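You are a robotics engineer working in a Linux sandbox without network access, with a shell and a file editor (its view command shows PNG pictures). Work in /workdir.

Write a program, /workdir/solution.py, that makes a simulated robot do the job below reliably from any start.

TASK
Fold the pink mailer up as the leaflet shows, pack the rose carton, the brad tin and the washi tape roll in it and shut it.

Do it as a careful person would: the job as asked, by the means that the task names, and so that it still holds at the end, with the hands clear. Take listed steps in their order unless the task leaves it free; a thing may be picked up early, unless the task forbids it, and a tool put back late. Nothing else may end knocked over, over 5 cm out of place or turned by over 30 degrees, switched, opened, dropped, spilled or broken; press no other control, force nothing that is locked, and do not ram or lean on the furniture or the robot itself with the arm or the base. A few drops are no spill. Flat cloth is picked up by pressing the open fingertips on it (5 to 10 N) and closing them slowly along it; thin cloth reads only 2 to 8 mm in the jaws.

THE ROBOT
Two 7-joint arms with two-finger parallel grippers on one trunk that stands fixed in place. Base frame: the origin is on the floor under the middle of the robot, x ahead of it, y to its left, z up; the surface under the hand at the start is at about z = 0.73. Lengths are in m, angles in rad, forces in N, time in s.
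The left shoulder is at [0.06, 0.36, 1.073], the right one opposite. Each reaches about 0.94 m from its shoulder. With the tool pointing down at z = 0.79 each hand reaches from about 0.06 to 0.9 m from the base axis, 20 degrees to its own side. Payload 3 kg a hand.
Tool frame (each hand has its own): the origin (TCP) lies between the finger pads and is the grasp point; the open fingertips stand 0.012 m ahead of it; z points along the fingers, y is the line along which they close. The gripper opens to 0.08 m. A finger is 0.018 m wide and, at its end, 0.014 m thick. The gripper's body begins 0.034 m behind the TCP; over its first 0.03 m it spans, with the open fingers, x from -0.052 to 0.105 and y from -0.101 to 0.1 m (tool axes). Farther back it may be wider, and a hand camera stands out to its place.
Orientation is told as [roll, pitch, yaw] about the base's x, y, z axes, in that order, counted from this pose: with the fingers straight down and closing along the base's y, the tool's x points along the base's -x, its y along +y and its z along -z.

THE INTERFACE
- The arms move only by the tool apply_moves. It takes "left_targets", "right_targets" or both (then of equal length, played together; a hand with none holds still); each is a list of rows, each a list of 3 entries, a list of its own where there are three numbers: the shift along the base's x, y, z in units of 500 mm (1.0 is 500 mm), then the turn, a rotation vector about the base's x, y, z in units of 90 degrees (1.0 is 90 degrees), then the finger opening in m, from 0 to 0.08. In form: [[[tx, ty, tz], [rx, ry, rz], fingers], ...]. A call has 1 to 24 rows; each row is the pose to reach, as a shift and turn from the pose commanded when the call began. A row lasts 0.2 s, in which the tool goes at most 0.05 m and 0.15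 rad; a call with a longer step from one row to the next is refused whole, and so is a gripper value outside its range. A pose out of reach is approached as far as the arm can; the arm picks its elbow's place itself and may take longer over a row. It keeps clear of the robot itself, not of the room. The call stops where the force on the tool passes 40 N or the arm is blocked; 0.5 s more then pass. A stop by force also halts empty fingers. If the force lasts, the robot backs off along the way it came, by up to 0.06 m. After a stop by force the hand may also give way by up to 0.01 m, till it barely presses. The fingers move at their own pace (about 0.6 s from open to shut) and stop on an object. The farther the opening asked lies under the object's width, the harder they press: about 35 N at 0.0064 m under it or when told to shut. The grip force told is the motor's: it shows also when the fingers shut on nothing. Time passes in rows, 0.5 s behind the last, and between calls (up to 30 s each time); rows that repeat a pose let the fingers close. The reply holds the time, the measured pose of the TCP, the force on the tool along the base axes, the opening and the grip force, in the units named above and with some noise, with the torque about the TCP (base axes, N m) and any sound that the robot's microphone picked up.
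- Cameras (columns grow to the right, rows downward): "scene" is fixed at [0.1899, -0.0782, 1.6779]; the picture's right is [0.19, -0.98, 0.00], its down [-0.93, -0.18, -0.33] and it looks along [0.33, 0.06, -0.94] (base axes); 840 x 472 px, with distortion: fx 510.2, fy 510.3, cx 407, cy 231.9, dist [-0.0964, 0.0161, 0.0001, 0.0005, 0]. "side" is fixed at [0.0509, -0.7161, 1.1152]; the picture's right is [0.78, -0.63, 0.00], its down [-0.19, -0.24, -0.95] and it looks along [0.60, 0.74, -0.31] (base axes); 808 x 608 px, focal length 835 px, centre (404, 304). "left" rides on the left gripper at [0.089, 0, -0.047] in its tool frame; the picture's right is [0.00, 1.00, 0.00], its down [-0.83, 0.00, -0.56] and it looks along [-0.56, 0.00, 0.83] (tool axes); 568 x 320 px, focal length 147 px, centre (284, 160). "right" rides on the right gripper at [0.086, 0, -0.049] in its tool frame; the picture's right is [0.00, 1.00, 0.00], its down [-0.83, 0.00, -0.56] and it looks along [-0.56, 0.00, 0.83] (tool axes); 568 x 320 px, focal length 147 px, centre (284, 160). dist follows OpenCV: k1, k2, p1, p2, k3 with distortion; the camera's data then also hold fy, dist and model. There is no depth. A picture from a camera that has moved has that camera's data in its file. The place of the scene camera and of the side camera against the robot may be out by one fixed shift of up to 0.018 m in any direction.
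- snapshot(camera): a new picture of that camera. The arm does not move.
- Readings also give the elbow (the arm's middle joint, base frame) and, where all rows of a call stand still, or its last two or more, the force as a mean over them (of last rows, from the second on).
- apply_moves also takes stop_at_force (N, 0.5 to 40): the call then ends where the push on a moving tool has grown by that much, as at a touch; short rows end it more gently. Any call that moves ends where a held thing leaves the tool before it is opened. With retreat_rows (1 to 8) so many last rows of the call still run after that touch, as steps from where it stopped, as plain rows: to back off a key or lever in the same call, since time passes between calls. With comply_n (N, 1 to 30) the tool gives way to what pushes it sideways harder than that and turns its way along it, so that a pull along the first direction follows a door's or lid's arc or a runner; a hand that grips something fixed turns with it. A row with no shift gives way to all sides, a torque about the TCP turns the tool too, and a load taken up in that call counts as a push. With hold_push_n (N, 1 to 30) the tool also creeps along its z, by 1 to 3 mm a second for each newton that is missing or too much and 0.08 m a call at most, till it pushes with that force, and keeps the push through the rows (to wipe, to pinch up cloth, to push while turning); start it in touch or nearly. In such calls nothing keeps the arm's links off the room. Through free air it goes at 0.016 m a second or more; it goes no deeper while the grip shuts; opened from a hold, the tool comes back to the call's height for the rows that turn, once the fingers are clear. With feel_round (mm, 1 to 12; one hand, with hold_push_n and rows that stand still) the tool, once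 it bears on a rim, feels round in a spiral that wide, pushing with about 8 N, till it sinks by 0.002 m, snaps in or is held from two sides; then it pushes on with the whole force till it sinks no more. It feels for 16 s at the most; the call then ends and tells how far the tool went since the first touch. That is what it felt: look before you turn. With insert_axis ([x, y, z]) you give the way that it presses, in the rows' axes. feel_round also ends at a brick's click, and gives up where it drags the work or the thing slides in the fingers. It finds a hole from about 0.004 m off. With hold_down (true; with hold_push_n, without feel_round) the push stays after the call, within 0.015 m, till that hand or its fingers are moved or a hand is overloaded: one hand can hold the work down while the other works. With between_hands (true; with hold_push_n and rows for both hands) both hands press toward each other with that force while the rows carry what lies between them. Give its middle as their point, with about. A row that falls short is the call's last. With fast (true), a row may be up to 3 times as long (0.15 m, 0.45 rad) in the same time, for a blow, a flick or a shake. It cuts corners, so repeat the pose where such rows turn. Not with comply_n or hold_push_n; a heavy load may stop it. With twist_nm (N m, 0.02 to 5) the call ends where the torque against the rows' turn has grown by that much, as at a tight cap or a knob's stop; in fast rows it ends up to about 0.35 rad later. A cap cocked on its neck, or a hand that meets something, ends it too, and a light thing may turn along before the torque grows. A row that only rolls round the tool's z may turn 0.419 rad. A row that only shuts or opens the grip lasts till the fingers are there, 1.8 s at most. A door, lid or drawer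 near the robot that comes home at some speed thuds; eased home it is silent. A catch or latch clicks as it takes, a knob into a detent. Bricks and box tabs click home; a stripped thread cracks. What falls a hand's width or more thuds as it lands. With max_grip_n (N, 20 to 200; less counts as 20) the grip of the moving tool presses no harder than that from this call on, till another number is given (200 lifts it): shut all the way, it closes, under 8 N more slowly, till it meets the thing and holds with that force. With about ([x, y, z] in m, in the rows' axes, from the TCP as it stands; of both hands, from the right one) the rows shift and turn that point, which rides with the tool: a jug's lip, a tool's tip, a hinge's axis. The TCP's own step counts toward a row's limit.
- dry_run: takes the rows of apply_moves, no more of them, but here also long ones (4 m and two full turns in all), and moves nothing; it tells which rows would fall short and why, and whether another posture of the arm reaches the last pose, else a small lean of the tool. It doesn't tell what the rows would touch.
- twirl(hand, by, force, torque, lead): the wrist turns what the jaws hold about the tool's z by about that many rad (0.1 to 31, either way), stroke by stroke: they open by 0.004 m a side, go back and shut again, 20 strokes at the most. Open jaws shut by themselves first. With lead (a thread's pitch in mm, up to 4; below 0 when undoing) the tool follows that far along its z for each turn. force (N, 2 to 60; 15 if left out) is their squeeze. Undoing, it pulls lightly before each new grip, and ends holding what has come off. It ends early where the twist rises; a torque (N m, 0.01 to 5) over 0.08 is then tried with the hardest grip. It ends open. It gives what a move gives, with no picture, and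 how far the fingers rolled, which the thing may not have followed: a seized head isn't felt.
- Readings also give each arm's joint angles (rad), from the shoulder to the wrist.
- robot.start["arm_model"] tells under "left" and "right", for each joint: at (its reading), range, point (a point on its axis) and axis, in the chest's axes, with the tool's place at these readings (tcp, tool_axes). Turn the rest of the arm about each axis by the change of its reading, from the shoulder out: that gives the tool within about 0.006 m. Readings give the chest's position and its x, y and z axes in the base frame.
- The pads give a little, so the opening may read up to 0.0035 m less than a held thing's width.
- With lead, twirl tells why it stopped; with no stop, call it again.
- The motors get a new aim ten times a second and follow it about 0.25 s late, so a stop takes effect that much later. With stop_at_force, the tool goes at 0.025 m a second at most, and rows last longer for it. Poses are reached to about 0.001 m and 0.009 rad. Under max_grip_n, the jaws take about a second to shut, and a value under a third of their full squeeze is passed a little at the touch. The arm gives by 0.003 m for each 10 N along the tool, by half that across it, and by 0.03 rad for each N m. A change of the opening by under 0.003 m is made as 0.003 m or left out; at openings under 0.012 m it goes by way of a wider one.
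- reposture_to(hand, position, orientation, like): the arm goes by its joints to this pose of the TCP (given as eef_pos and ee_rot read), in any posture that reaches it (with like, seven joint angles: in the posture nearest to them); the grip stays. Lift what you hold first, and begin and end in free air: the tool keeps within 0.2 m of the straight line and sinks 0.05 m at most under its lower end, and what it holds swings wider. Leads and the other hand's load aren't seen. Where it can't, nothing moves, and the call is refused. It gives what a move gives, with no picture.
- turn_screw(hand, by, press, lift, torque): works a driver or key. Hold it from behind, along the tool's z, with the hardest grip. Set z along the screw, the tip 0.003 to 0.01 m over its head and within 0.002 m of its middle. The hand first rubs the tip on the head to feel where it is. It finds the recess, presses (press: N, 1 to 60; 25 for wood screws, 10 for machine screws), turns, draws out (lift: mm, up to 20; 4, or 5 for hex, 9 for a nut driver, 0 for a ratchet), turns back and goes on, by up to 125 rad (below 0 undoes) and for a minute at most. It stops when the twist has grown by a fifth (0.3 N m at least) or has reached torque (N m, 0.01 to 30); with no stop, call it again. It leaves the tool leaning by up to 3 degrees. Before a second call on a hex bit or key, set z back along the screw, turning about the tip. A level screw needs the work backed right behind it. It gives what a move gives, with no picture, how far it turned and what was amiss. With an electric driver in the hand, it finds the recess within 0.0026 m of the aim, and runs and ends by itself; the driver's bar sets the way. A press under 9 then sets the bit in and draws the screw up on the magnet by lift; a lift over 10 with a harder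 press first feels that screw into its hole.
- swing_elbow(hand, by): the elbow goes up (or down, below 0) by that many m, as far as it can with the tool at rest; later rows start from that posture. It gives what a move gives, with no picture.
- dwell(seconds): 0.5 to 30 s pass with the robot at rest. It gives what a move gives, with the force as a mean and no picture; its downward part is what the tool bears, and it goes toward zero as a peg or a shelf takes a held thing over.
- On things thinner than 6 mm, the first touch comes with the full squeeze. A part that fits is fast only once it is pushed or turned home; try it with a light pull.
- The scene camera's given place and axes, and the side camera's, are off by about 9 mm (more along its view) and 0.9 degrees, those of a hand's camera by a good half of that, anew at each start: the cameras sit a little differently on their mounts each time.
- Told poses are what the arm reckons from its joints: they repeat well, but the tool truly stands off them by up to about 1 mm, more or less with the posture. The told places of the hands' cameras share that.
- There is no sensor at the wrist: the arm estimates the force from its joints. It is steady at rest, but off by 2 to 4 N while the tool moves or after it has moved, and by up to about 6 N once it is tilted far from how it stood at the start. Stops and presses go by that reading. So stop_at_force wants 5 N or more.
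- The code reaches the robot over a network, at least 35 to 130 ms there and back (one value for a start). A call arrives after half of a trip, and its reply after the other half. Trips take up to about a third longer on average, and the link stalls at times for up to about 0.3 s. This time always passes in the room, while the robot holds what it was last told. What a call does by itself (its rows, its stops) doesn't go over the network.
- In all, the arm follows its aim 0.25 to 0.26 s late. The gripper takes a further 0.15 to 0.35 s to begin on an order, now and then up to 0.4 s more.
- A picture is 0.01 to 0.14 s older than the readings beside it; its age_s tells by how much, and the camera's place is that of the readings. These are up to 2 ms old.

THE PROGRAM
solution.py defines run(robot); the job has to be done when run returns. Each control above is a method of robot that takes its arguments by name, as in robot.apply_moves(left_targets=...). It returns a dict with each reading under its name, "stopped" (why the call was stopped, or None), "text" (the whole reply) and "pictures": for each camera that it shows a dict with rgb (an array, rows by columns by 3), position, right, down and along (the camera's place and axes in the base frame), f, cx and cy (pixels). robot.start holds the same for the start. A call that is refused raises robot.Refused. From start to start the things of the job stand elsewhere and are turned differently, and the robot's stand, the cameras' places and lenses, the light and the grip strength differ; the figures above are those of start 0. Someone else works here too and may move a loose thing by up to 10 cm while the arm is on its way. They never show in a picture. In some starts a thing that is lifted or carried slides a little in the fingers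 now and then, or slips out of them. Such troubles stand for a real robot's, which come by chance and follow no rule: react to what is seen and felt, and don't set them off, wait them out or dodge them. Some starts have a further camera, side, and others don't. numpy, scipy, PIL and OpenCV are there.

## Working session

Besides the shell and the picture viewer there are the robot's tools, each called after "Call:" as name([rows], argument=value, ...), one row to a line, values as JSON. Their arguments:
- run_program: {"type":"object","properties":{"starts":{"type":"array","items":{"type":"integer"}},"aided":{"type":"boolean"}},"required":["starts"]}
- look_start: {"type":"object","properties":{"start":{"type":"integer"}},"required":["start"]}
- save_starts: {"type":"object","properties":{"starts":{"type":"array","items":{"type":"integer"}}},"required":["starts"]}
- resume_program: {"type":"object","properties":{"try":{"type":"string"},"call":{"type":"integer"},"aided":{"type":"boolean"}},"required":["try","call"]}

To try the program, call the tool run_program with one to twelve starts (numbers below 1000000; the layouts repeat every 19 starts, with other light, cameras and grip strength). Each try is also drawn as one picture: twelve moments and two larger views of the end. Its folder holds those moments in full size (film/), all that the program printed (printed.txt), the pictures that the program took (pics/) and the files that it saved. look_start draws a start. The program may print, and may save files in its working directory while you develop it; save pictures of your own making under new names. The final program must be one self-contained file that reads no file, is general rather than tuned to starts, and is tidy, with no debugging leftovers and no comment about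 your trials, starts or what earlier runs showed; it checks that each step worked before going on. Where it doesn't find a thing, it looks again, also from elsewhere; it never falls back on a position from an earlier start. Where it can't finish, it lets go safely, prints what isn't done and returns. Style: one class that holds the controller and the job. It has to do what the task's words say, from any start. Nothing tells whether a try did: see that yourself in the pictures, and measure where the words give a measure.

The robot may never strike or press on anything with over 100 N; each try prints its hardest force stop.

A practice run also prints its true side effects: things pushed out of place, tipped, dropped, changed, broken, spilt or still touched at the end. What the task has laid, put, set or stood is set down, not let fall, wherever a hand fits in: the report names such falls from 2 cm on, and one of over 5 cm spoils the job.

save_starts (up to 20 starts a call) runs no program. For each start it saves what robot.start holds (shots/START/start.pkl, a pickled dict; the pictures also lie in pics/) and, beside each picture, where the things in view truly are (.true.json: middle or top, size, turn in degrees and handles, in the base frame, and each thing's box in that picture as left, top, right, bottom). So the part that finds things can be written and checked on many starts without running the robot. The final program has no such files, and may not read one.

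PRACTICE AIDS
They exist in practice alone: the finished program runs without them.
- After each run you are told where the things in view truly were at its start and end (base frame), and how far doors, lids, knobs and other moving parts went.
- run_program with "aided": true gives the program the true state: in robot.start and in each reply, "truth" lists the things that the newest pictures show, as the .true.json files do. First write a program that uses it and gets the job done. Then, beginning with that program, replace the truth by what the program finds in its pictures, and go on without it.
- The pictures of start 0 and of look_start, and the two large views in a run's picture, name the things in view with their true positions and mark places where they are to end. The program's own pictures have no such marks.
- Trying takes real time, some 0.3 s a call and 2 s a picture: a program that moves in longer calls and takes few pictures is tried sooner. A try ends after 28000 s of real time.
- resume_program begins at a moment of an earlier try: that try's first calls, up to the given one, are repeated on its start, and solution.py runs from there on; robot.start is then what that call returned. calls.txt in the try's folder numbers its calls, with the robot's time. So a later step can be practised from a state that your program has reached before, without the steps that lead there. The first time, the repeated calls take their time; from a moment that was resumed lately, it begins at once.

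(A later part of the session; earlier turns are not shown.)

```bash
cd /workdir && cat src/4_things.py src/5_fold.py
```

```text
    # ------------------------------------------------------------------ finding the three things

    def spot_things(self, view, middle, size, floor, names=tuple(THINGS)):
        """The places and headings of those of the things that a picture shows standing at this height."""
        cell, half = 1.5, 25
        rgb, seen, grid = self.from_above(view, 'rgb', middle, (size, size), cell, floor + 20.5)
        colour = np.log(rgb + 8)
        warm, cool, light = colour[..., 0] - colour[..., 1], colour[..., 2] - colour[..., 1], colour.mean(2)
        slopes = [cv2.Sobel(cv2.GaussianBlur(colour, (0, 0), .7), -1, *order) / 8 for order in ((1, 0), (0, 1))]
        inside = cv2.erode(seen.astype(np.uint8), np.ones((5, 5)))
        x, y = np.meshgrid(*[cell * np.arange(-half, half + 1)] * 2)
        radius, bearing = np.hypot(x, y), np.degrees(np.arctan2(y, x))

        def edges(heading):
            strength = np.linalg.norm(slopes[0] * cos(heading) + slopes[1] * sin(heading), axis=2)
            return inside * strength / (strength + .08)

        def mean_under(image, shape):
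            return cv2.filter2D(image.astype(np.float32), -1, (shape / shape.sum()).astype(np.float32),
                                borderType=cv2.BORDER_CONSTANT)

        def line(distance):
            return np.exp(-.5 * distance ** 2)

        ring = np.mean([mean_under(edges(heading), line(radius - 22) * (np.abs(wrap(bearing - heading, 180)) < 11.25))
                        for heading in np.arange(0, 180, 22.5)], 0)
        purple = seen & (cool > .12) & (cool > .7 * warm) & (warm > -.05)
        plain = seen & (np.abs(warm) < .17) & (cool < .12) & (cool > -.3)
        bright = plain * np.clip((light - np.median(light[seen])) / .3 + .8, 0, 1)
        scores = {'washi tape roll': [(0, ring * mean_under(purple, line(radius - 19.5)))],
                  'brad tin': [(0, ring * mean_under(plain, radius < 19))], 'rose carton': []}
        for yaw in range(0, 180, 5):
            along, across = np.abs(x * cos(yaw) + y * sin(yaw)), np.abs(y * cos(yaw) - x * sin(yaw))
            outline = (mean_under(edges(yaw), line(along - 27) * (across < 19))
                       + mean_under(edges(yaw + 90), line(across - 20) * (along < 26))) / 2
            border = (along < 25) & (across < 18) & ((along > 21) | (across > 14))
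            scores['rose carton'].append((yaw, outline * mean_under(bright, border)))
        found, free = {}, np.ones(seen.shape)
        for name in ('washi tape roll', 'rose carton', 'brad tin'):
            yaw, score = max(scores[name], key=lambda pair: (pair[1] * free).max())
            score = score * free
            if score.max() > .25:
                place = grid[np.unravel_index(score.argmax(), score.shape)]
                distance = np.linalg.norm(grid - place, axis=2)
                peak = np.clip(score - .85 * score.max(), 0, None) * (distance < 4)
                found[name] = vec(*np.tensordot(peak, grid[..., :2], 2) / peak.sum(), yaw)
                free = free * (distance > 34)
        return {name: place for name, place in found.items() if name in names}

    # ------------------------------------------------------------------ moves that several steps share

    def stand_back(self, *hands):
        """Take free hands up and out to where their cameras see the whole mailer."""
        rise = {hand: [shifted(self.aim[hand], z=165 - self.aim[hand][0][2])] for hand in hands
                if self.aim[hand][0][2] < 160}
        if rise:
            self.move(rise)
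        for hand in hands:
            self.swing_to(hand, self.vantage(hand, self.box), 40)

    def pin_down(self, hand, pose, newtons, side=1):
        """Set the fingertips down at a pose and press."""
        unloaded = self.force(hand)[2]
        self.go(hand, settling(pose, newtons / 10), side, step=30)
        if not self.press_down(hand, newtons - (self.force(hand)[2] - unloaded), 10):
            raise RuntimeError('the fingertips found nothing to press on')

    def feel_table(self, poses):
        """Touch down at world poses beside the blank. Tells for each hand how much higher than reckoned it lands."""
        self.move({hand: settling(pose, 1.2) for hand, pose in poses.items()}, step=30)
        heights = {hand: self.measured(hand)[0][2] - pose[0][2] for hand, pose in poses.items()}
        if max(heights.values()) > 2.4:
            raise RuntimeError('a fingertip came down on something')
        return {hand: max(height, .2) for hand, height in heights.items()}

    def let_up(self, hand):
        self.pressing = None
        self.relax(hand)
        self.lift(hand, 12, step=4)

    def pinch(self, hand, pose, side=1):
        """Close the jaws on card in steps, and make sure that it is between them."""
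        self.go(hand, jaws(pose, *np.arange(pose[2] - 13, 5, -13), 0, 0, 0), side)
        if not 1.5 < self.measured(hand)[2] < 6:
            raise RuntimeError('the jaws did not close on the card')

    @staticmethod
    def front_grip(angle, opening=0):
        """The grip near the front wall's end that leaves the box's right side free."""
        return on_panel('front', {'front': angle}, (-55, -94.5, CARD / 2)), rx(90 - angle) @ ry(-28) @ DOWN, opening

    def move_holder(self, poses, **options):
        self.move({SIDES[-self.holder]: [self.world(pose, self.holder, self.grip_box) for pose in poses]}, **options)

    def lean_front(self, angle):
        self.move_holder([self.front_grip(a) for a in sweep(self.grip_angle, angle, 4)])
        self.folds['front'] = self.grip_angle = angle

    def hold_front(self, side):
        """Take the front wall with the hand that does not work on this side."""
        hand = SIDES[-side]
        if self.holder == side and self.measured(hand)[2] > 1.5:
            return
        if self.holder:
            self.stand_back(self.release_front())
        above = drawn_back(self.front_grip(self.folds['front'], 40), 70)
        self.swing_to(hand, self.world(shifted(above, z=20), side), 55)
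        self.look('front')
        grip = self.front_grip(self.folds['front'], 40)
        self.go(hand, [drawn_back(grip, 70), grip], side, step=25)
        self.pinch(hand, grip, side)
        self.holder, self.grip_box, self.grip_angle = side, self.box.copy(), self.folds['front']

    def release_front(self):
        """Let go of the front wall where it will rest, and tell which hand is free now."""
        if not any(self.latched(side) for side in SIDES):
            self.lean_front(74)
        grip = self.front_grip(self.grip_angle, 30)
        self.move_holder([grip] * 3 + [shifted(grip, y=-15, z=55), (vec(-130, -60, 190), DOWN, 30)], step=30)
        hand, self.holder = SIDES[-self.holder], None
        return hand

    def carry(self, spot, yaw=-90):
        """Slide the mailer by its front wall to a spot, the free hand keeping it in view."""
        start, held, worker = self.box.copy(), self.grip_box.copy(), SIDES[self.holder]
        way = vec(*(spot - start[:2]), wrap(yaw - start[2]))
        if np.abs(way).max() > 4:
            paths = {hand: [] for hand in HANDS}
            for share in sweep(0, 1, 1 / max(np.hypot(*way[:2]) / 25, abs(way[2]) / 5)):
                self.box = start + share * way
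                self.grip_box = self.box + rz(share * way[2]) @ (held - start)
                paths[SIDES[-self.holder]].append(self.world(self.front_grip(self.grip_angle), self.holder, self.grip_box))
                paths[worker].append(self.vantage(worker, self.box))
            self.move(paths)
        self.look()

    def present(self, side, angle, room):
        """Hold the mailer, its front wall at this angle, where a hand has so much room beside this side."""
        self.hold_front(side)
        self.lean_front(angle)
        other = 215 if self.folds[f'{SIDES[-side]} outer'] < 30 else 200
        left, right = (other, room) if side > 0 else (room, other)
        self.carry(self.free_spot((495, -60), 75, 165, left, right))

    # ------------------------------------------------------------------ folding

    def blank_spot(self):
        return vec(*self.free_spot((475, -60), 95, 230, 180, 375), self.box[2] + wrap(-150 - self.box[2]) - 30)

    def blank_in_place(self):
        return np.all(np.abs(self.box - self.blank_spot()) < (10, 8, 5))

    def turn_blank(self):
        """Set a fingertip of each hand in a corner of the blank and slide it round, till its lid lies to the right."""
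        def in_corner(side, gap, height, share=0):
            point = 134 + gap, ends[side] * (63 + gap), table[hands[side]] + height
            return self.world(touching(point, rz(180) @ DOWN, (0, 0, 12), 0), side, self.box + share * (goal - self.box))

        def drive(*stops, **options):
            self.move({hand: [in_corner(side, *stop) for stop in stops] for side, hand in hands.items()}, **options)

        goal = self.blank_spot()
        way = goal - self.box
        halfway = goal[2] - way[2] / 2
        hands = {side: SIDES[side if sin(halfway) < 0 else -side] for side in SIDES}
        ends = {side: -np.sign((way @ rz(halfway))[1] + side * 134 * np.radians(way[2])) for side in SIDES}
        table = dict.fromkeys(HANDS, 0)
        for side, hand in hands.items():
            self.swing_to(hand, in_corner(side, 30, 150), 40)
        self.look()
        table = self.feel_table({hand: in_corner(side, 6, 0) for side, hand in hands.items()})
        drive((6, 1.2), (4, 1.2), *[(1.5, 1.2, share) for share in [0] + sweep(0, 1, .05)], step=12, turn_step=5)
        drive((5, 5, 1), (12, 120, 1), step=30)
        self.box = goal
        self.look(stray=32)

    def raise_front(self):
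        """Lift the front wall's edge by friction, get a finger behind it and bend it well past upright."""
        def by_edge(out, up):
            return touching((45, -51.5 - out, up), rx(-1) @ rz(180) @ DOWN, (0, -29, 12), 30)

        def by_face(out, up, tilt=0):
            return touching((35, -51.5 - out, up), rx(tilt) @ rz(90) @ DOWN, (-9, 0, 12), 30)

        def pushing(angle):
            tilt = interp(angle, (25, 60, 90, 140), (0, 15, 22, 22))
            return by_face(*chain_end([52.5], [angle], tilt, interp(angle, (15, 65, 140), (9, 10, 7))), tilt)

        def hold():
            return touching((-15, 29, CARD), rx(-17) @ rz(-90) @ DOWN, (8, 0, 11.5), 80)

        self.swing_to('left', self.world(by_edge(90, 130)), 35)
        self.swing_to('right', self.world(shifted(hold(), y=30, z=120)))
        self.look('front')
        self.pin_down('right', hold(), 19)
        if self.folds['front'] < 12:
            self.go('left', [by_edge(70, 120)])
            low = self.feel_table({'left': self.world(by_edge(59, 0))})['left'] + .3
            self.go('left', [by_edge(59, low), by_edge(50, low)], step=2)
            arc = [by_edge(*chain_end([50], [angle], 0)) for angle in sweep(0, 52, 3)]
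            self.go('left', arc + [by_edge(48, 47), by_edge(70, 50)])
        self.go('left', [by_face(75, 50), by_face(62, 20)])
        self.go('left', [by_face(58, 5), pushing(15)], step=4)
        self.go('left', [pushing(angle) for angle in sweep(15, 143, 4) + sweep(143, 60, 8)] + [by_face(50, 130)])
        self.let_up('right')
        self.folds['front'] = 71
        self.stand_back(*HANDS)
        self.look('front')

    def raise_back(self):
        """Prop the lid up from its far end, then take it by a wing and bend the back wall well past upright."""
        def by_edge(out, up):
            return touching((20, 51.5 + out, up), DOWN, (0, -14, 12), 0)

        def by_face(out, up, tilt=0):
            return touching((20, 51.5 + out, up), rx(-tilt) @ rz(-90) @ DOWN, (-9, 0, 12), 20)

        def propping(angle):
            lid, tilt = interp(angle, (0, 10, 20, 40, 70), (6, 16, 25, 38, 54)), interp(angle, (0, 12), (0, 28))
            return by_face(*chain_end(LID_CHAIN, (angle, lid, lid / 4), tilt, interp(angle, (0, 20), (14, 16)),
                                      interp(angle, (0, 10, 25), (2, 1, 0))), tilt)

        def by_wing(back, lid, opening=0):
            axes, shift = panel_frames({'back': back, 'lid': lid})['lid']
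            return axes @ vec(-98, 170, CARD / 2) + shift, axes @ rz(35) @ rx(90) @ rz(180), opening

        def watch_lid():
            self.move({'right': [self.vantage('right', self.world((vec(0, 130, 0), DOWN, 0))[0], height=230)]})
            self.look('back', 'lid')

        hold = touching((25, -27, CARD), rx(17) @ rz(90) @ DOWN, (8, 0, 11.5), 80)
        self.swing_to('right', self.world(by_edge(205, 170)))
        self.swing_to('left', self.world(shifted(hold, y=-30, z=130)))
        self.look()
        self.pin_down('left', hold, 19)
        if on_panel('tuck', self.folds, (0, 250, 0))[2] < 9:
            low = self.feel_table({'right': self.world(by_edge(205, 0))})['right'] + .3
            self.go('right', [by_edge(205, low), by_edge(196.5, low)], step=2)
            self.go('right', [by_edge(*chain_end(LID_CHAIN, (a, 1.15 * a, .35 * a), 0, 0, interp(a, (10, 22), (2, 5))))
                              for a in sweep(0, 12, 1) + sweep(12, 22, 2)])
            self.go('right', [by_edge(190, 140), by_edge(215, 150)], step=20)
            self.folds['lid'] = 8
            watch_lid()
            if on_panel('tuck', self.folds, (0, 250, 0))[2] < 9:
                raise RuntimeError('the end of the lid did not come up')
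        if self.folds['back'] < 20:
            self.go('right', [by_face(215, 150), by_face(207, 25)])
            self.go('right', [by_face(205, 6), by_face(204, 2.5), by_face(196.5, 2.5)], step=4)
            self.go('right', [propping(angle) for angle in sweep(0, 12, 1) + sweep(12, 65, 2)])
            self.go('right', [by_face(40, 182, 28), by_face(110, 190, 28)], step=30)
            self.folds.update(back=36, lid=32)
            watch_lid()
        back, lid = self.folds['back'], self.folds['lid']
        if back + lid < 35:
            raise RuntimeError('the lid did not stay up')
        self.swing_to('right', self.world(shifted(drawn_back(by_wing(back, lid + 8, 80), 90), z=20)))
        self.go('right', [drawn_back(by_wing(back, lid + 5, 80), 50), by_wing(back, lid + 3, 80)], step=20)
        self.pinch('right', by_wing(back, lid + 3, 80))
        bend = [by_wing(a, interp(a, (back, max(back + 1, 70), 90, 155), (lid + 3, min(lid, 10), -5, -72)))
                for a in sweep(back, 155, 4)]
        self.go('right', bend + [by_wing(a, interp(a, (72, 155), (-22, -72))) for a in sweep(155, 72, 5)])
        self.go('right', jaws(by_wing(72, -22), 70, 70, 70) + [drawn_back(by_wing(72, -22, 70), 90)])
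        self.let_up('left')
        self.folds.update(back=70, lid=-27)
        self.lift('right', 50)
        self.stand_back(*HANDS)
        self.look('back', 'lid')

    def fold_ears(self, side):
        """Sweep this side's two ears in, well past square."""
        def bearing(axes, normal, half, reach):
            facing = np.clip(4 * normal @ axes, -1, 1)
            return 9 * facing[0], half + reach * facing[1], 12

        def at_back(angle, gap=0):
            wall = interp(angle, (0, 20, 60, 90, 135), (self.folds['back'], 80, 80, 72, 64))
            frame, shift = panel_frames({'back': wall, 'right back ear': angle})['right back ear']
            spot = vec(interp(angle, (0, 60, 135), (116, 113, 110)), interp(angle, (60, 135), (77.5, 81.5)), -gap)
            opening = interp(angle, (15, 45, 90), (60, 36, 24))
            axes = (ry(interp(angle, (45, 110), (0, 15))) @ rz(interp(angle, (15, 75, 135), (0, -75, -85)))
                    @ ry(interp(angle, (0, 30, 75, 100), (30, 28, 12, 10))) @ rz(180) @ DOWN)
            return touching(frame @ spot + shift, axes, bearing(axes, frame[:, 2], -opening / 2 - 7, 7), opening)

        def at_front(angle, gap=0):
            frame, shift = panel_frames({'front': 88, 'right front ear': angle})['right front ear']
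            axes = ry(interp(angle, (90, 135), (15, 18))) @ rz(100) @ DOWN
            return touching(frame @ vec(113, -77.5, -gap) + shift, axes, bearing(axes, frame[:, 2], 0, 14), 0)

        hand = SIDES[side]
        self.present(side, 88, 290)
        self.swing_to(hand, self.world(shifted(at_back(0, 14), x=50, z=100), side), 40)
        self.go(hand, [shifted(at_back(0, 14), x=50, z=21), at_back(0, 14), at_back(0)], side, step=15)
        self.go(hand, [at_back(angle) for angle in sweep(0, 143, 5) + sweep(143, 75, 8)], side)
        self.go(hand, [shifted(at_back(75, 6), z=70), shifted(at_front(0, 8), z=70), at_front(0, 8)], side, step=25)
        self.go(hand, [at_front(angle) for angle in sweep(0, 143, 5) + sweep(143, 60, 8)], side)
        self.folds.update({f'{hand} front ear': 72, f'{hand} back ear': 70, 'back': 65})
        self.stand_back(hand)
        self.look(f'{hand} front ear', f'{hand} back ear')

    def raise_side(self, side):
        """Tip the mailer a little, slip a slanting pad under this side and push its outer wall upright."""
        def ramp(x, z):
            return touching((x, -20, z), ry(42) @ rz(90) @ DOWN, (0, -40, 12), 80)

        def pushing(angle):
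            out, up = chain_end(SIDE_CHAIN, (angle, interp(angle, (7, 35), (8, 22)), 0), 42, interp(angle, (20, 50), (10, 16)))
            return ramp(83.2 + out, up)

        hand = SIDES[side]
        self.present(side, 75, 285 if side < 0 else 345)
        self.swing_to(hand, self.world(ramp(215, 110), side), 35)
        grip, pivot = self.front_grip(75), vec(-83.2, 0, 0)
        self.move_holder([(pivot + ry(-7) @ (grip[0] - pivot), ry(-7) @ grip[1], 0)], turn_step=1.7)
        self.go(hand, [ramp(212, 40)], side, step=30)
        self.go(hand, [ramp(208, 18), ramp(185, 18)], side, step=8)
        self.move_holder([grip, shifted(grip, z=-4)], step=3, turn_step=1.7)
        self.go(hand, [pushing(angle) for angle in sweep(7, 91, 4) + [80, 65, 50, 40]], side)
        self.go(hand, [shifted(pushing(40), x=50), shifted(pushing(40), x=105, z=10)], side)
        self.move_holder([grip])
        self.folds[f'{hand} outer'] = 44
        self.stand_back(hand)
        self.look(f'{hand} outer', f'{hand} top')

    def square_walls(self, side):
        """Press the fingertips on the corners of the far ears and draw both walls upright by them."""
        def corner(angle):
            return 51.5 + 51 * cos(angle) - 22 * sin(angle), CARD / 2 + 51 * sin(angle) + 22 * cos(angle)

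        def drawing(share, down):
            start = np.array([corner(self.folds[name]) for name in ('front', 'back')])
            front, back = (corner(self.folds[name] + share * (90 - self.folds[name])) for name in ('front', 'back'))
            point = interp(share, (0, .45), (-85, -76.5)), (back[0] - front[0]) / 2, (front[1] + back[1]) / 2 - down
            return touching(point, ry(-20) @ DOWN, (0, 0, 12), min(80, 80 + front[0] + back[0] - start[:, 0].sum()))

        hand = SIDES[-side]
        self.swing_to(hand, self.world(drawing(0, -80), side))
        self.look(stray=0)
        self.pin_down(hand, drawing(0, 0), 11, side)
        down = self.world(drawing(0, 0), side)[0][2] - self.aim[hand][0][2]
        self.go(hand, [drawing(share, down) for share in sweep(0, 1.08, .095)], side)
        self.aim[hand] = self.aim[hand][:2] + self.measured(hand)[2:]
        self.move({hand: [self.aim[hand]] * 6}, hold_push_n=14, hold_down=True)
        self.pressing = hand
        self.folds.update({'front': 89, 'back': 86})
        self.folds.update({name: 90 for name in self.folds if 'ear' in name})

    def roll_side_in(self, side):
        """Roll this side's inner wall over the ears, between the two fingers, till its tab sits in the floor."""
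        def straddling(x, z, tilt, opening, reach=0):
            return touching((x, -15, z), ry(tilt) @ rz(90) @ DOWN, (0, opening / 2 + reach, 12), opening)

        def lifting(angle, gap=0):
            bend, tilt = interp(angle, (25, 45, 80, 90), (10, 14, 50, 82)), interp(angle, (25, 60), (22, 36))
            out, up = chain_end(SIDE_CHAIN, (angle, .75 * bend, .25 * bend), tilt, 10)
            return straddling(83.2 + out + gap, up, tilt, interp(angle, (25, 60), (20, 52)), 14)

        def tucking(heading):
            clearing = np.degrees(np.arccos(np.clip(
                (54 * cos(270 - heading) + 1.5 * sin(270 - heading) - 51.6) / 6.8, -1, 1)))
            top = min(interp(heading, (180, 228), (66, 98)), clearing)
            out, up = chain_end((53, 6.8, 39), (90, top, heading - 90 - top))
            tilt = interp(heading, (180, 215, 248), (36, 18, 0))
            return straddling(83.2 + out, up, tilt, (1.5 - out) / cos(tilt))

        hand, first = SIDES[side], not self.latched(-side)
        self.present(side, 75 if first else 88, 285 if side < 0 else 345)
        self.swing_to(hand, self.world(shifted(lifting(30, 20), z=60), side), 35)
        self.move_holder([shifted(self.front_grip(self.grip_angle), z=-4)], step=3)
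        self.go(hand, [lifting(30, 20)] + [lifting(angle) for angle in [30] + sweep(30, 90, 4.5)], side)
        self.go(hand, [tucking(heading) for heading in (176, 178, 180, 180)], side, step=10)
        if first:
            self.folds.update({f'{hand} outer': 93, f'{hand} top': 67, f'{hand} inner': 20,
                               f'{hand} front ear': 106, f'{hand} back ear': 106})
            self.release_front()
            self.square_walls(side)
        self.go(hand, [tucking(heading) for heading in sweep(180, 248, 4) + sweep(248, 270, 2) + [270] * 2], side)
        self.press_down(hand, 16, 10, step=2.5)
        self.relax(hand)
        self.move({hand: jaws(self.aim[hand], 15, 15, 15)})
        self.press_down(hand, 18, 22, step=2)
        self.relax(hand)
        self.move({hand: jaws(shifted(self.aim[hand], z=2), 22, 30)})
        self.lift(hand, 60, step=20)
        if first:
            self.let_up(SIDES[-side])
            self.stand_back(SIDES[-side])
        else:
            self.move_holder([self.front_grip(self.grip_angle)])
        self.folds.update({name: 90 for name in self.folds if name.startswith(hand) and 'wing' not in name})
        self.folds.update({'front': 89, 'back': 88, 'lid': -31})
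        self.stand_back(hand)
        self.look(f'{hand} outer', f'{hand} top', f'{hand} inner')
```

```bash
cd /workdir && cat src/6_shut.py src/7_run.py dev/hook.py dev/b.py
```

```text
    # ------------------------------------------------------------------ packing

    def in_box(self, place):
        return (rz(-self.box[2]) @ (vec(*place[:2], 0) - vec(*self.box[:2], 0)))[:2]

    def overlook(self, place, height):
        """Put the left hand's camera straight over a place, and take a picture."""
        axes = rx(-12) @ rz(-90) @ DOWN
        self.swing_to('left', touching((place[0], place[1] + 30, height), axes, (89, 0, -47), 80), 35)
        return self.picture('left')

    def find_thing(self, name):
        """Look for a thing on the board, then all round the mailer."""
        places = [] if self.board is None else [self.board]
        places += [self.box[:2] + offset for offset in ((0, 280), (0, 120), (120, 280), (-80, 400))]
        for place in places:
            found = self.spot_things(self.overlook(place, 290), place, 480, 6)
            if name in found and np.abs(self.in_box(found[name])).max() > 75:
                return found[name]
        raise RuntimeError(f'the {name} was not found')

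    def pack(self, name, over, goal, offset, tilt):
        """Lift a thing into the free part of the box, and slide it along the floor to its place."""
        axes = rx(tilt) @ rz(90) @ DOWN

        def holding(place, height, opening=0):
            return touching((place[0], place[1] + offset, height), axes, (0, 0, 12), opening)

        def frame(place):
            return vec(*place[:2], self.box[2] + (wrap(place[2] + 90 - self.box[2], 180) if 'carton' in name else 0))

        place = self.find_thing(name)
        self.swing_to('left', self.world(holding((0, 0), 110, 65), box=frame(place)), 25)
        place = self.spot_things(self.picture('left'), place, 150, 6).get(name)
        if place is None:
            raise RuntimeError(f'the {name} is no longer where it was')
        grasp = self.world(holding((0, 0), 17.5, 65), box=frame(place))
        self.move({'left': [shifted(grasp, z=90), shifted(grasp, z=30)]})
        self.move({'left': [grasp]}, step=10)
        self.move({'left': jaws(grasp, 0, 0)}, max_grip_n=20)
        self.lift('left', 85, step=30)
        self.go('left', [holding(over, 100)], step=30)
        self.look()
        if self.measured('left')[2] < 30:
            raise RuntimeError(f'the {name} is not in the jaws')
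        self.go('left', [holding(over, 100), holding(over, 30)], step=25)
        self.go('left', [holding(over, 17), holding(goal, 16.5), holding(goal, 15.2)], step=4)
        loose = holding(goal, 15.2, THINGS[name][1] + 4)
        self.go('left', [loose] * 3 + [shifted(loose, z=85)], step=20)
        if 'carton' in name:
            self.go('left', [holding((22, 26), 60), holding((22, 26), 15)], step=20)
            self.go('left', [holding((-4.5, 26), 15)], step=5)
            self.go('left', [holding((6, 26), 15), holding((6, 26), 100)], step=30)
        self.move({'left': [self.aim['left']]}, max_grip_n=200)
        self.check_contents()

    def check_contents(self):
        view = self.overlook(self.box[:2] - (15, 0), 230)
        self.look()
        self.contents = {name: self.in_box(place) for name, place in self.spot_things(view, self.box, 200, CARD).items()
                         if np.all(np.abs(self.in_box(place)) < (60, 36))}

    def packed(self, name):
        return name in self.contents

    # ------------------------------------------------------------------ shutting

    @staticmethod
    def on_lid(angle, pose):
        """A pose given from the middle of the lid's crease, with y along the lid and z off its inner face."""
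        axes, shift = panel_frames({'back': 90.5, 'lid': angle - .5})['lid']
        return axes @ (pose[0] + vec(0, 104.4, CARD / 2)) + shift, axes @ pose[1], pose[2]

    def fold_flaps(self):
        """Crease the tuck so that it stays springy, and squeeze both wings flat so that they stay square."""
        slanted, straight = rz(-66) @ rx(90), rx(90)

        def by_wing(angle, opening=0):
            return vec(72, 0, 0) + ry(-angle) @ vec(31, 62, 0), ry(-angle) @ slanted, opening

        def by_tuck(angle, opening=0):
            return vec(20, 99.6, 0) + rx(angle) @ vec(0, 38, 0), rx(angle) @ straight, opening

        def over_wing(x, z, opening):
            return touching((x, 62, z), slanted, (-8.7, opening / 2, 11.7), opening)

        def at_edge(angle, gap=0):
            return over_wing(73.5 + 42 * cos(angle) + gap, 42 * sin(angle) - interp(angle, (47, 90), (5, 10)), 46)

        def go(side, lid, poses, **options):
            self.go(SIDES[side], [self.on_lid(lid, pose) for pose in poses], side, **options)

        def both(left, right, **options):
            self.move({'left': [self.world(self.on_lid(*pair), -1) for pair in left],
                       'right': [self.world(self.on_lid(*pair)) for pair in right]}, **options)

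        def flatten_wing(side):
            go(side, -35, [by_wing(a) for a in sweep(0, 75, 9) + [62, 49, 36]] + jaws(by_wing(36), 15, 25, 25)
               + [drawn_back(by_wing(36, 25), 36), at_edge(35, 22)], step=20)
            go(side, -35, [at_edge(35, 3)] + [at_edge(a) for a in [35] + sweep(35, 94, 7)], step=8)
            go(side, -35, [over_wing(*place) for place in ((62, 30, 40), (54, 26, 32), (46, 20, 24), (42, 14, 17), (42, 8, 10))]
               + jaws(over_wing(42, 6.5, 8), 0, 0, 0), step=5)

        lid = self.folds['lid']
        self.swing_to('left', self.world(self.on_lid(lid, drawn_back(by_wing(0, 50), 70)), -1))
        go(-1, lid, [by_wing(0, 50)], step=20)
        self.pinch('left', self.on_lid(lid, by_wing(0, 50)), -1)
        go(-1, -15, [by_wing(0)])
        self.swing_to('right', self.world(self.on_lid(-15, drawn_back(by_tuck(0, 40), 60))))
        go(1, -15, [by_tuck(0, 40)], step=20)
        self.pinch('right', self.on_lid(-15, by_tuck(0, 40)))
        bends = [(interp(a, (0, 84), (-15, -40)), a) for a in sweep(0, 84, 8) + [70, 56, 42]]
        both([(lid, by_wing(0)) for lid, _ in bends], [(lid, by_tuck(a)) for lid, a in bends])
        clear = drawn_back(by_tuck(42, 25), 40)
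        go(1, bends[-1][0], jaws(by_tuck(42), 15, 25, 25) + [clear, shifted(clear, x=100)], step=25)
        go(-1, -35, [by_wing(0)])
        self.swing_to('right', self.world(self.on_lid(-35, drawn_back(by_wing(0, 40), 70))))
        go(1, -35, [by_wing(0, 40)], step=20)
        self.pinch('right', self.on_lid(-35, by_wing(0, 40)))
        flatten_wing(1)
        flatten_wing(-1)
        away = [(-35, over_wing(42, opening - 3, opening)) for opening in (20, 30, 42, 56)]
        away += [(-35, over_wing(100, 53, 56)), (-35, over_wing(160, 53, 56))]
        both(away, away, step=14)
        self.folds.update({'lid': -32, 'tuck': 38, 'left wing': 97, 'right wing': 97})
        self.stand_back(*HANDS)
        self.look('lid', 'tuck', 'left wing', 'right wing')

    def shut_lid(self):
        """With the box pinned, swing the lid over, pinch the tuck in behind the front wall and press the lid home."""
        def pin(height, x=79):
            return touching((x, -25, height), ry(78) @ DOWN, (-8.7, 0, 11.7), 22)

        def shoving(lid, along=0, gap=0, x=-25):
            axes = rx(90 + interp(lid, (-32, 0, 46), (-8, -38, -86)))
            return self.on_lid(lid, touching((x, along + interp(lid, (-32, 0), (94, 84)), -1.5 - gap), axes, (0, 14, 12), 0))

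        def astride(lid, opening, slant, along=68):
            return self.on_lid(lid, touching((-25, along, -1.5), rx(90 + slant), (0, -opening / 2, 12), opening))

        def wedging(lid, tuck):
            span = vec(31.6 + 29 * cos(tuck) + 1.5 * sin(tuck), 29 * sin(tuck) - 1.5 * cos(tuck) + 1.5)
            return astride(lid, np.hypot(*span), -np.degrees(np.arctan2(*span)))

        lid = self.folds['lid']
        self.swing_to('right', self.world(shoving(lid, 8, 10, 170)))
        self.swing_to('left', self.world(pin(110, 140), -1), 40)
        self.look()
        self.pin_down('left', pin(56), 12, -1)
        self.go('right', [shoving(lid, 8, 10), shoving(lid, 0, 8)], step=30)
        self.go('right', [shoving(angle) for angle in [lid] + sweep(lid, 46, 5.3)])
        self.go('right', [astride(46, 0, -92, 70), astride(46, 30, -94, 69), astride(46, 58, -92), astride(46, 60, -82),
                          wedging(46, 36)])
        self.go('right', [wedging(interp(tuck, (38, 108), (46, 54)), tuck) for tuck in [38] + sweep(38, 108, 5)])
        self.go('right', [wedging(angle, 108) for angle in sweep(54, 70, 2.4)])
        self.go('right', [astride(71, 44, -44), astride(72, 50, -56), astride(74, 50, -72), astride(75, 50, -84)])
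        self.go('left', [pin(58)], -1, step=4)
        self.go('left', [pin(62, 110)], -1, step=10)
        self.go('right', [astride(76, 48, -96), astride(78, 30, -98), astride(80, 12, -96), astride(84, 12, -93),
                          shifted(astride(90, 12, -90), z=4)])
        self.press_down('right', 15, 20, step=2)
        self.let_up('right')
        self.go('left', [pin(130, 160)], -1)
        self.folds.update({'lid': 90, 'tuck': 89})
        self.stand_back(*HANDS)
        self.look('lid')

    # ------------------------------------------------------------------ the job

    def let_go(self):
        """Take the load off both hands, open them and draw them away from the mailer."""
        self.holder = self.pressing = None
        self.relax(*HANDS)
        for hand in HANDS:
            pose = drawn_back(self.aim[hand], 3)[:2] + (min(self.measured(hand)[2] + 14, 80),)
            self.move({hand: [pose] * 3 + [drawn_back(pose, 45)]}, step=12, max_grip_n=200)

    def recover(self):
        self.let_go()
        self.stand_back(*HANDS)
        self.look(*(name for name in self.folds if abs(self.folds[name]) > 3), 'front', 'back', 'lid', stray=32)

    def ensure(self, what, done, step, *arguments):
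        """Repeat a step, three times at the most, till the cameras show that it is done."""
        for _ in range(3):
            if done():
                return
            try:
                step(*arguments)
            except RuntimeError as trouble:
                print(f'{what}: {trouble}')
                self.recover()
        if not done():
            raise RuntimeError(f'could not {what}')

    def bent(self, least, *names):
        return lambda: all(self.folds[name] > least for name in names)

    def fold_box(self):
        self.ensure('turn the blank', self.blank_in_place, self.turn_blank)
        self.ensure('raise the front wall', self.bent(60, 'front'), self.raise_front)
        self.ensure('raise the back wall', self.bent(60, 'back'), self.raise_back)
        for side in (1, -1):
            ears = f'{SIDES[side]} front ear', f'{SIDES[side]} back ear'
            self.ensure(f'fold the {SIDES[side]} ears in', self.bent(55, *ears), self.fold_ears, side)
        for side in (-1, 1):
            self.ensure(f'raise the {SIDES[side]} wall', self.bent(30, f'{SIDES[side]} outer'), self.raise_side, side)
        for side in (1, -1):
            self.ensure(f'roll the {SIDES[side]} wall in', lambda: self.latched(side), self.roll_side_in, side)

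    def fill_box(self):
        self.hold_front(-1)
        self.carry(self.free_spot((480, -60), 70, 200, 200, 260))
        self.stand_back(self.release_front())
        for name, *way in (('rose carton', (-21, 14), (-23, 20), -8, 8), ('brad tin', (22, 16), (23, 26), -3, 8),
                           ('washi tape roll', (4, -23), (5, -14), -5, 0)):
            self.ensure(f'pack the {name}', lambda: self.packed(name), self.pack, name, *way)

    def shut_box(self):
        self.ensure('fold the flaps', self.bent(80, 'left wing', 'right wing'), self.fold_flaps)
        self.ensure('shut the lid', self.bent(85, 'lid'), self.shut_lid)

    def run(self):
        try:
            self.find_blank()
            self.fold_box()
            self.fill_box()
            self.shut_box()
        except RuntimeError as trouble:
            print(f'Not done: {trouble}')
            self.let_go()
        else:
            print('The mailer is folded, packed and shut.')


def run(robot):
    MailerPacker(robot).run()


# ====================================================================== DEV HOOK (not in the final program)
import pickle, time, base64, traceback
np.set_printoptions(precision=1, suppress=True, linewidth=220)
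TN = {'front': 'front wall', 'back': 'back wall', 'lid': 'lid', 'tuck': 'tuck flap'}
for _h in HANDS:
    TN.update({f'{_h} front ear': f'{_h} front ear', f'{_h} back ear': f'{_h} back ear', f'{_h} wing': f'{_h} lid wing',
               f'{_h} outer': f'{_h} outer wall', f'{_h} top': f'{_h} wall top', f'{_h} inner': f'{_h} inner wall'})
def short(n): return ''.join(w[0].upper() for w in n.split()[:-1]) + n.split()[-1][:3]
def pack_shot(shot):
    d = dict(shot); d['rgb'] = cv2.imencode('.png', shot['rgb'])[1].tobytes(); return d
class Proxy:
    def __init__(s, r): s.r, s.n, s.start, s.Refused, s.T, s.t, s.peak = r, 0, r.start, r.Refused, {}, 0, 0
    def __getattr__(s, name):
        def call(**k):
            s.n += 1
            rep = getattr(s.r, name)(**k)
            if name == 'snapshot':
                s.shot = rep['pictures'][k['camera']]; t = rep.get('truth') or []
                if isinstance(t, dict): t = [x for v in t.values() for x in (v.get('things', []) if isinstance(v, dict) else v if isinstance(v, list) else [])]
                s.T.update({x['name']: x for x in t})
            else:
                s.t = rep.get('clock', s.t)
                where = ' '.join('%s:%d' % (f.name, f.lineno) for f in traceback.extract_stack()[-6:-1] if f.name not in ('move', 'go', 'ensure', 'run', 'call', 'lift'))
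                if rep['stopped']: print('   #%d STOP %s [%s]' % (s.n, rep['stopped'][:150], where))
                if 'heard' in rep['text']: print('   #%d %s' % (s.n, rep['text'][rep['text'].index('heard'):][:50].split('\n')[0]))
                f = [np.linalg.norm(rep[h + '_ft_force']) for h in HANDS]
                if DEV.get('heights') and min(rep[h + '_eef_pos'][2] for h in HANDS) < .747: print('   #%d z' % s.n, [round(rep[h + '_eef_pos'][2] * 1000 - 742, 1) for h in HANDS], [np.round(rep[h + '_ft_force']).tolist() for h in HANDS])
                if max(f) > 26 or 'hold_push_n' in k: print('   #%d force %s [%s]' % (s.n, np.round(f), where))
            return rep
        return call
class Dev(MailerPacker):
    def __init__(s, robot):
        p = Proxy(robot)
        if DEV.get('state'):
            st = pickle.loads(base64.b64decode(DEV['state'])); p.n = st.pop('call'); s.skip = st.pop('what')
            s.__dict__.update(st); s.robot = p; s.pattern, s.rim = s.sample_pattern()
        else: super().__init__(p); s.skip = None
        s.shots = []
    def picture(s, camera):
        v = super().picture(camera); s.shots.append((camera, pack_shot(s.robot.shot), v['hands'])); v['shot'] = s.shots[-1]; return v
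    def truth(s, extra=('scene',)):
        if not DEV.get('aided'): return None
        for c in extra: s.robot.snapshot(camera=c)
        T = s.robot.T; b = T.get('pink mailer')
        box = None if b is None else vec(b['centre'][0] * 1000, b['centre'][1] * 1000, s.box[2] + wrap(b['yaw'] - s.box[2]) if s.box is not None else b['yaw'])
        return dict(box=box, tilt=b and b['tilt'], folds={k: T['pink mailer ' + n]['now'] for k, n in TN.items() if 'pink mailer ' + n in T},
                    things={n: vec(T[n]['centre'][0] * 1000, T[n]['centre'][1] * 1000, T[n]['yaw'], T[n]['centre'][2] * 1000 - 730, T[n]['tilt']) for n in THINGS if n in T})
    def dump(s, kind, **d): pickle.dump(dict(d, mounts=s.mounts, call=s.robot.n), open('%s_%04d.pkl' % (kind, s.robot.n), 'wb'))
    def peek(s, tag, *cams):
        s.robot.T = {}; t = s.truth(cams or ('scene', 'left', 'right'))
        if t: print('   peek', tag, '#%d' % s.robot.n, t['box'] - s.box, t['tilt'], ' '.join('%s %.0f' % (short(k), v) for k, v in t['folds'].items() if abs(v) > 2), s.force('left').round(), s.force('right').round())
    def look(s, *loose, **k):
        s.robot.T = {}; s.shots = []; before = s.box.copy(), dict(s.folds); err = None; t0 = time.process_time()
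        try: super().look(*loose, **k)
        except RuntimeError as e: err = e
        dt = time.process_time() - t0; t = s.truth(); caller = traceback.extract_stack()[-2].name
        s.dump('look', shots=s.shots, before=before, after=(s.box.copy(), dict(s.folds)), loose=loose, kw=k, truth=t, caller=caller)
        line = '  #%d t=%.0f %s %.1fs q=%.2f %s' % (s.robot.n, s.robot.t, caller, dt, s.quality, 'FAILED' if err else '')
        if t and t['box'] is not None:
            d = s.box - t['box']; bad = {n: s.folds[n] - v for n, v in t['folds'].items() if abs(s.folds[n] - v) > 4}
            print(line, t['box'], 'tilt %d' % t['tilt'] if t['tilt'] else '', 'moved', t['box'] - before[0], 'err', d, '|', ' '.join('%s %.0f' % (short(n), t['folds'][n]) for n in (loose if len(loose) < 9 else t['folds']) if n in t['folds']), '|', ' '.join('%s %.0f%+.0f' % (short(n), t['folds'][n], e) for n, e in bad.items()))
            if DEV.get('override') and (err or np.abs(d).max() > 3 or any(abs(e) > 7 for e in bad.values())):
                print('     OVERRIDE'); err = None; s.folds.update(t['folds'])
                if np.abs(d).max() > 2: s.box = t['box']
        else: print(line, s.box, 'moved', s.box - before[0], ' '.join('%s %.0f' % (short(n), s.folds[n]) for n in loose))
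        if err: raise err
    def fit_model(s, *a, **k): s.quality = super().fit_model(*a, **k); return s.quality
    def find_blank(s):
        if s.skip: return
        s.quality = 0; t0 = time.process_time()
        try: super().find_blank()
        finally:
            t = s.truth(); s.dump('find', shots=s.shots, box=s.box, truth=t)
            print('found', s.box, 'q=%.2f' % s.quality, '%.0fs' % (time.process_time() - t0), t and t['box'], {k: v.round(1).tolist() for k, v in s.mounts.items()}, s.board)
    def spot_things(s, view, middle, size, floor, *a, **k):
        f = super().spot_things(view, middle, size, floor, *a, **k); s.robot.T = {}; t = s.truth((view['camera'], 'scene'))
        s.dump('spot', shots=[view['shot']], middle=middle, size=size, floor=floor, found=f, truth=t, box=s.box)
        near = {n: v for n, v in (t['things'] if t else {}).items() if np.abs(v[:2] - middle[:2]).max() < size / 2 - 20 and abs(v[3] - floor - 10) < 2}
        print('  #%d spot %d' % (s.robot.n, size), {n.split()[-1]: (v - t['things'][n][:3]).round(1).tolist() if t and n in t['things'] else v.round().tolist() for n, v in f.items()}, 'missing', [n for n in near if n not in f])
        if DEV.get('override') and t and (set(near) - set(f) or any(n in t['things'] and np.abs(f[n][:2] - t['things'][n][:2]).max() > 4 for n in f)):
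            print('     OVERRIDE'); f = {n: v[:3] for n, v in near.items()}
        return f
    def ensure(s, what, done, step, *a):
        if s.skip and what != s.skip: return
        s.skip = None
        if DEV.get('until') == what: raise SystemExit
        st = {k: v for k, v in s.__dict__.items() if k not in ('robot', 'pattern', 'rim', 'shots', 'skip')}
        st['reading'] = {k: v for k, v in st['reading'].items() if k not in ('pictures', 'truth')}
        pickle.dump(dict(st, call=s.robot.n, what=what), open('state_%04d_%s.pkl' % (s.robot.n, what.replace(' ', '_')), 'wb'))
        print('== #%d t=%.0f %s' % (s.robot.n, s.robot.t, what)); super().ensure(what, done, step, *a)
    def recover(s):
        s.peek('trouble')
        if DEV.get('norecover'): raise SystemExit
        super().recover()
def run(robot):
    try: Dev(robot).run()
    except SystemExit: print('dev end')
"""python3 dev/b.py [final | aided override norecover until=... state=PATH]"""
import sys, glob, base64
src=''.join(open(f).read()+('\n' if i<6 else '') for i,f in enumerate(sorted(glob.glob('/workdir/src/[1-7]*.py'))))
src=src.replace('\n\n\n\nclass','\n\n\nclass').replace('\n\n\n    # ---','\n\n    # ---')
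if sys.argv[1:]!=['final']:
    D={}
    for a in sys.argv[1:]:
        k,_,v=a.partition('='); D[k]=v or True
    if 'state' in D:
        f=glob.glob(D['state'])[0]; print('resume at',f); D['state']=base64.b64encode(open(f,'rb').read()).decode()
    src+='\n\nDEV = %r\n'%D+open('/workdir/dev/hook.py').read()
open('/workdir/solution.py','w').write(src)
compile(src,'solution.py','exec')
```

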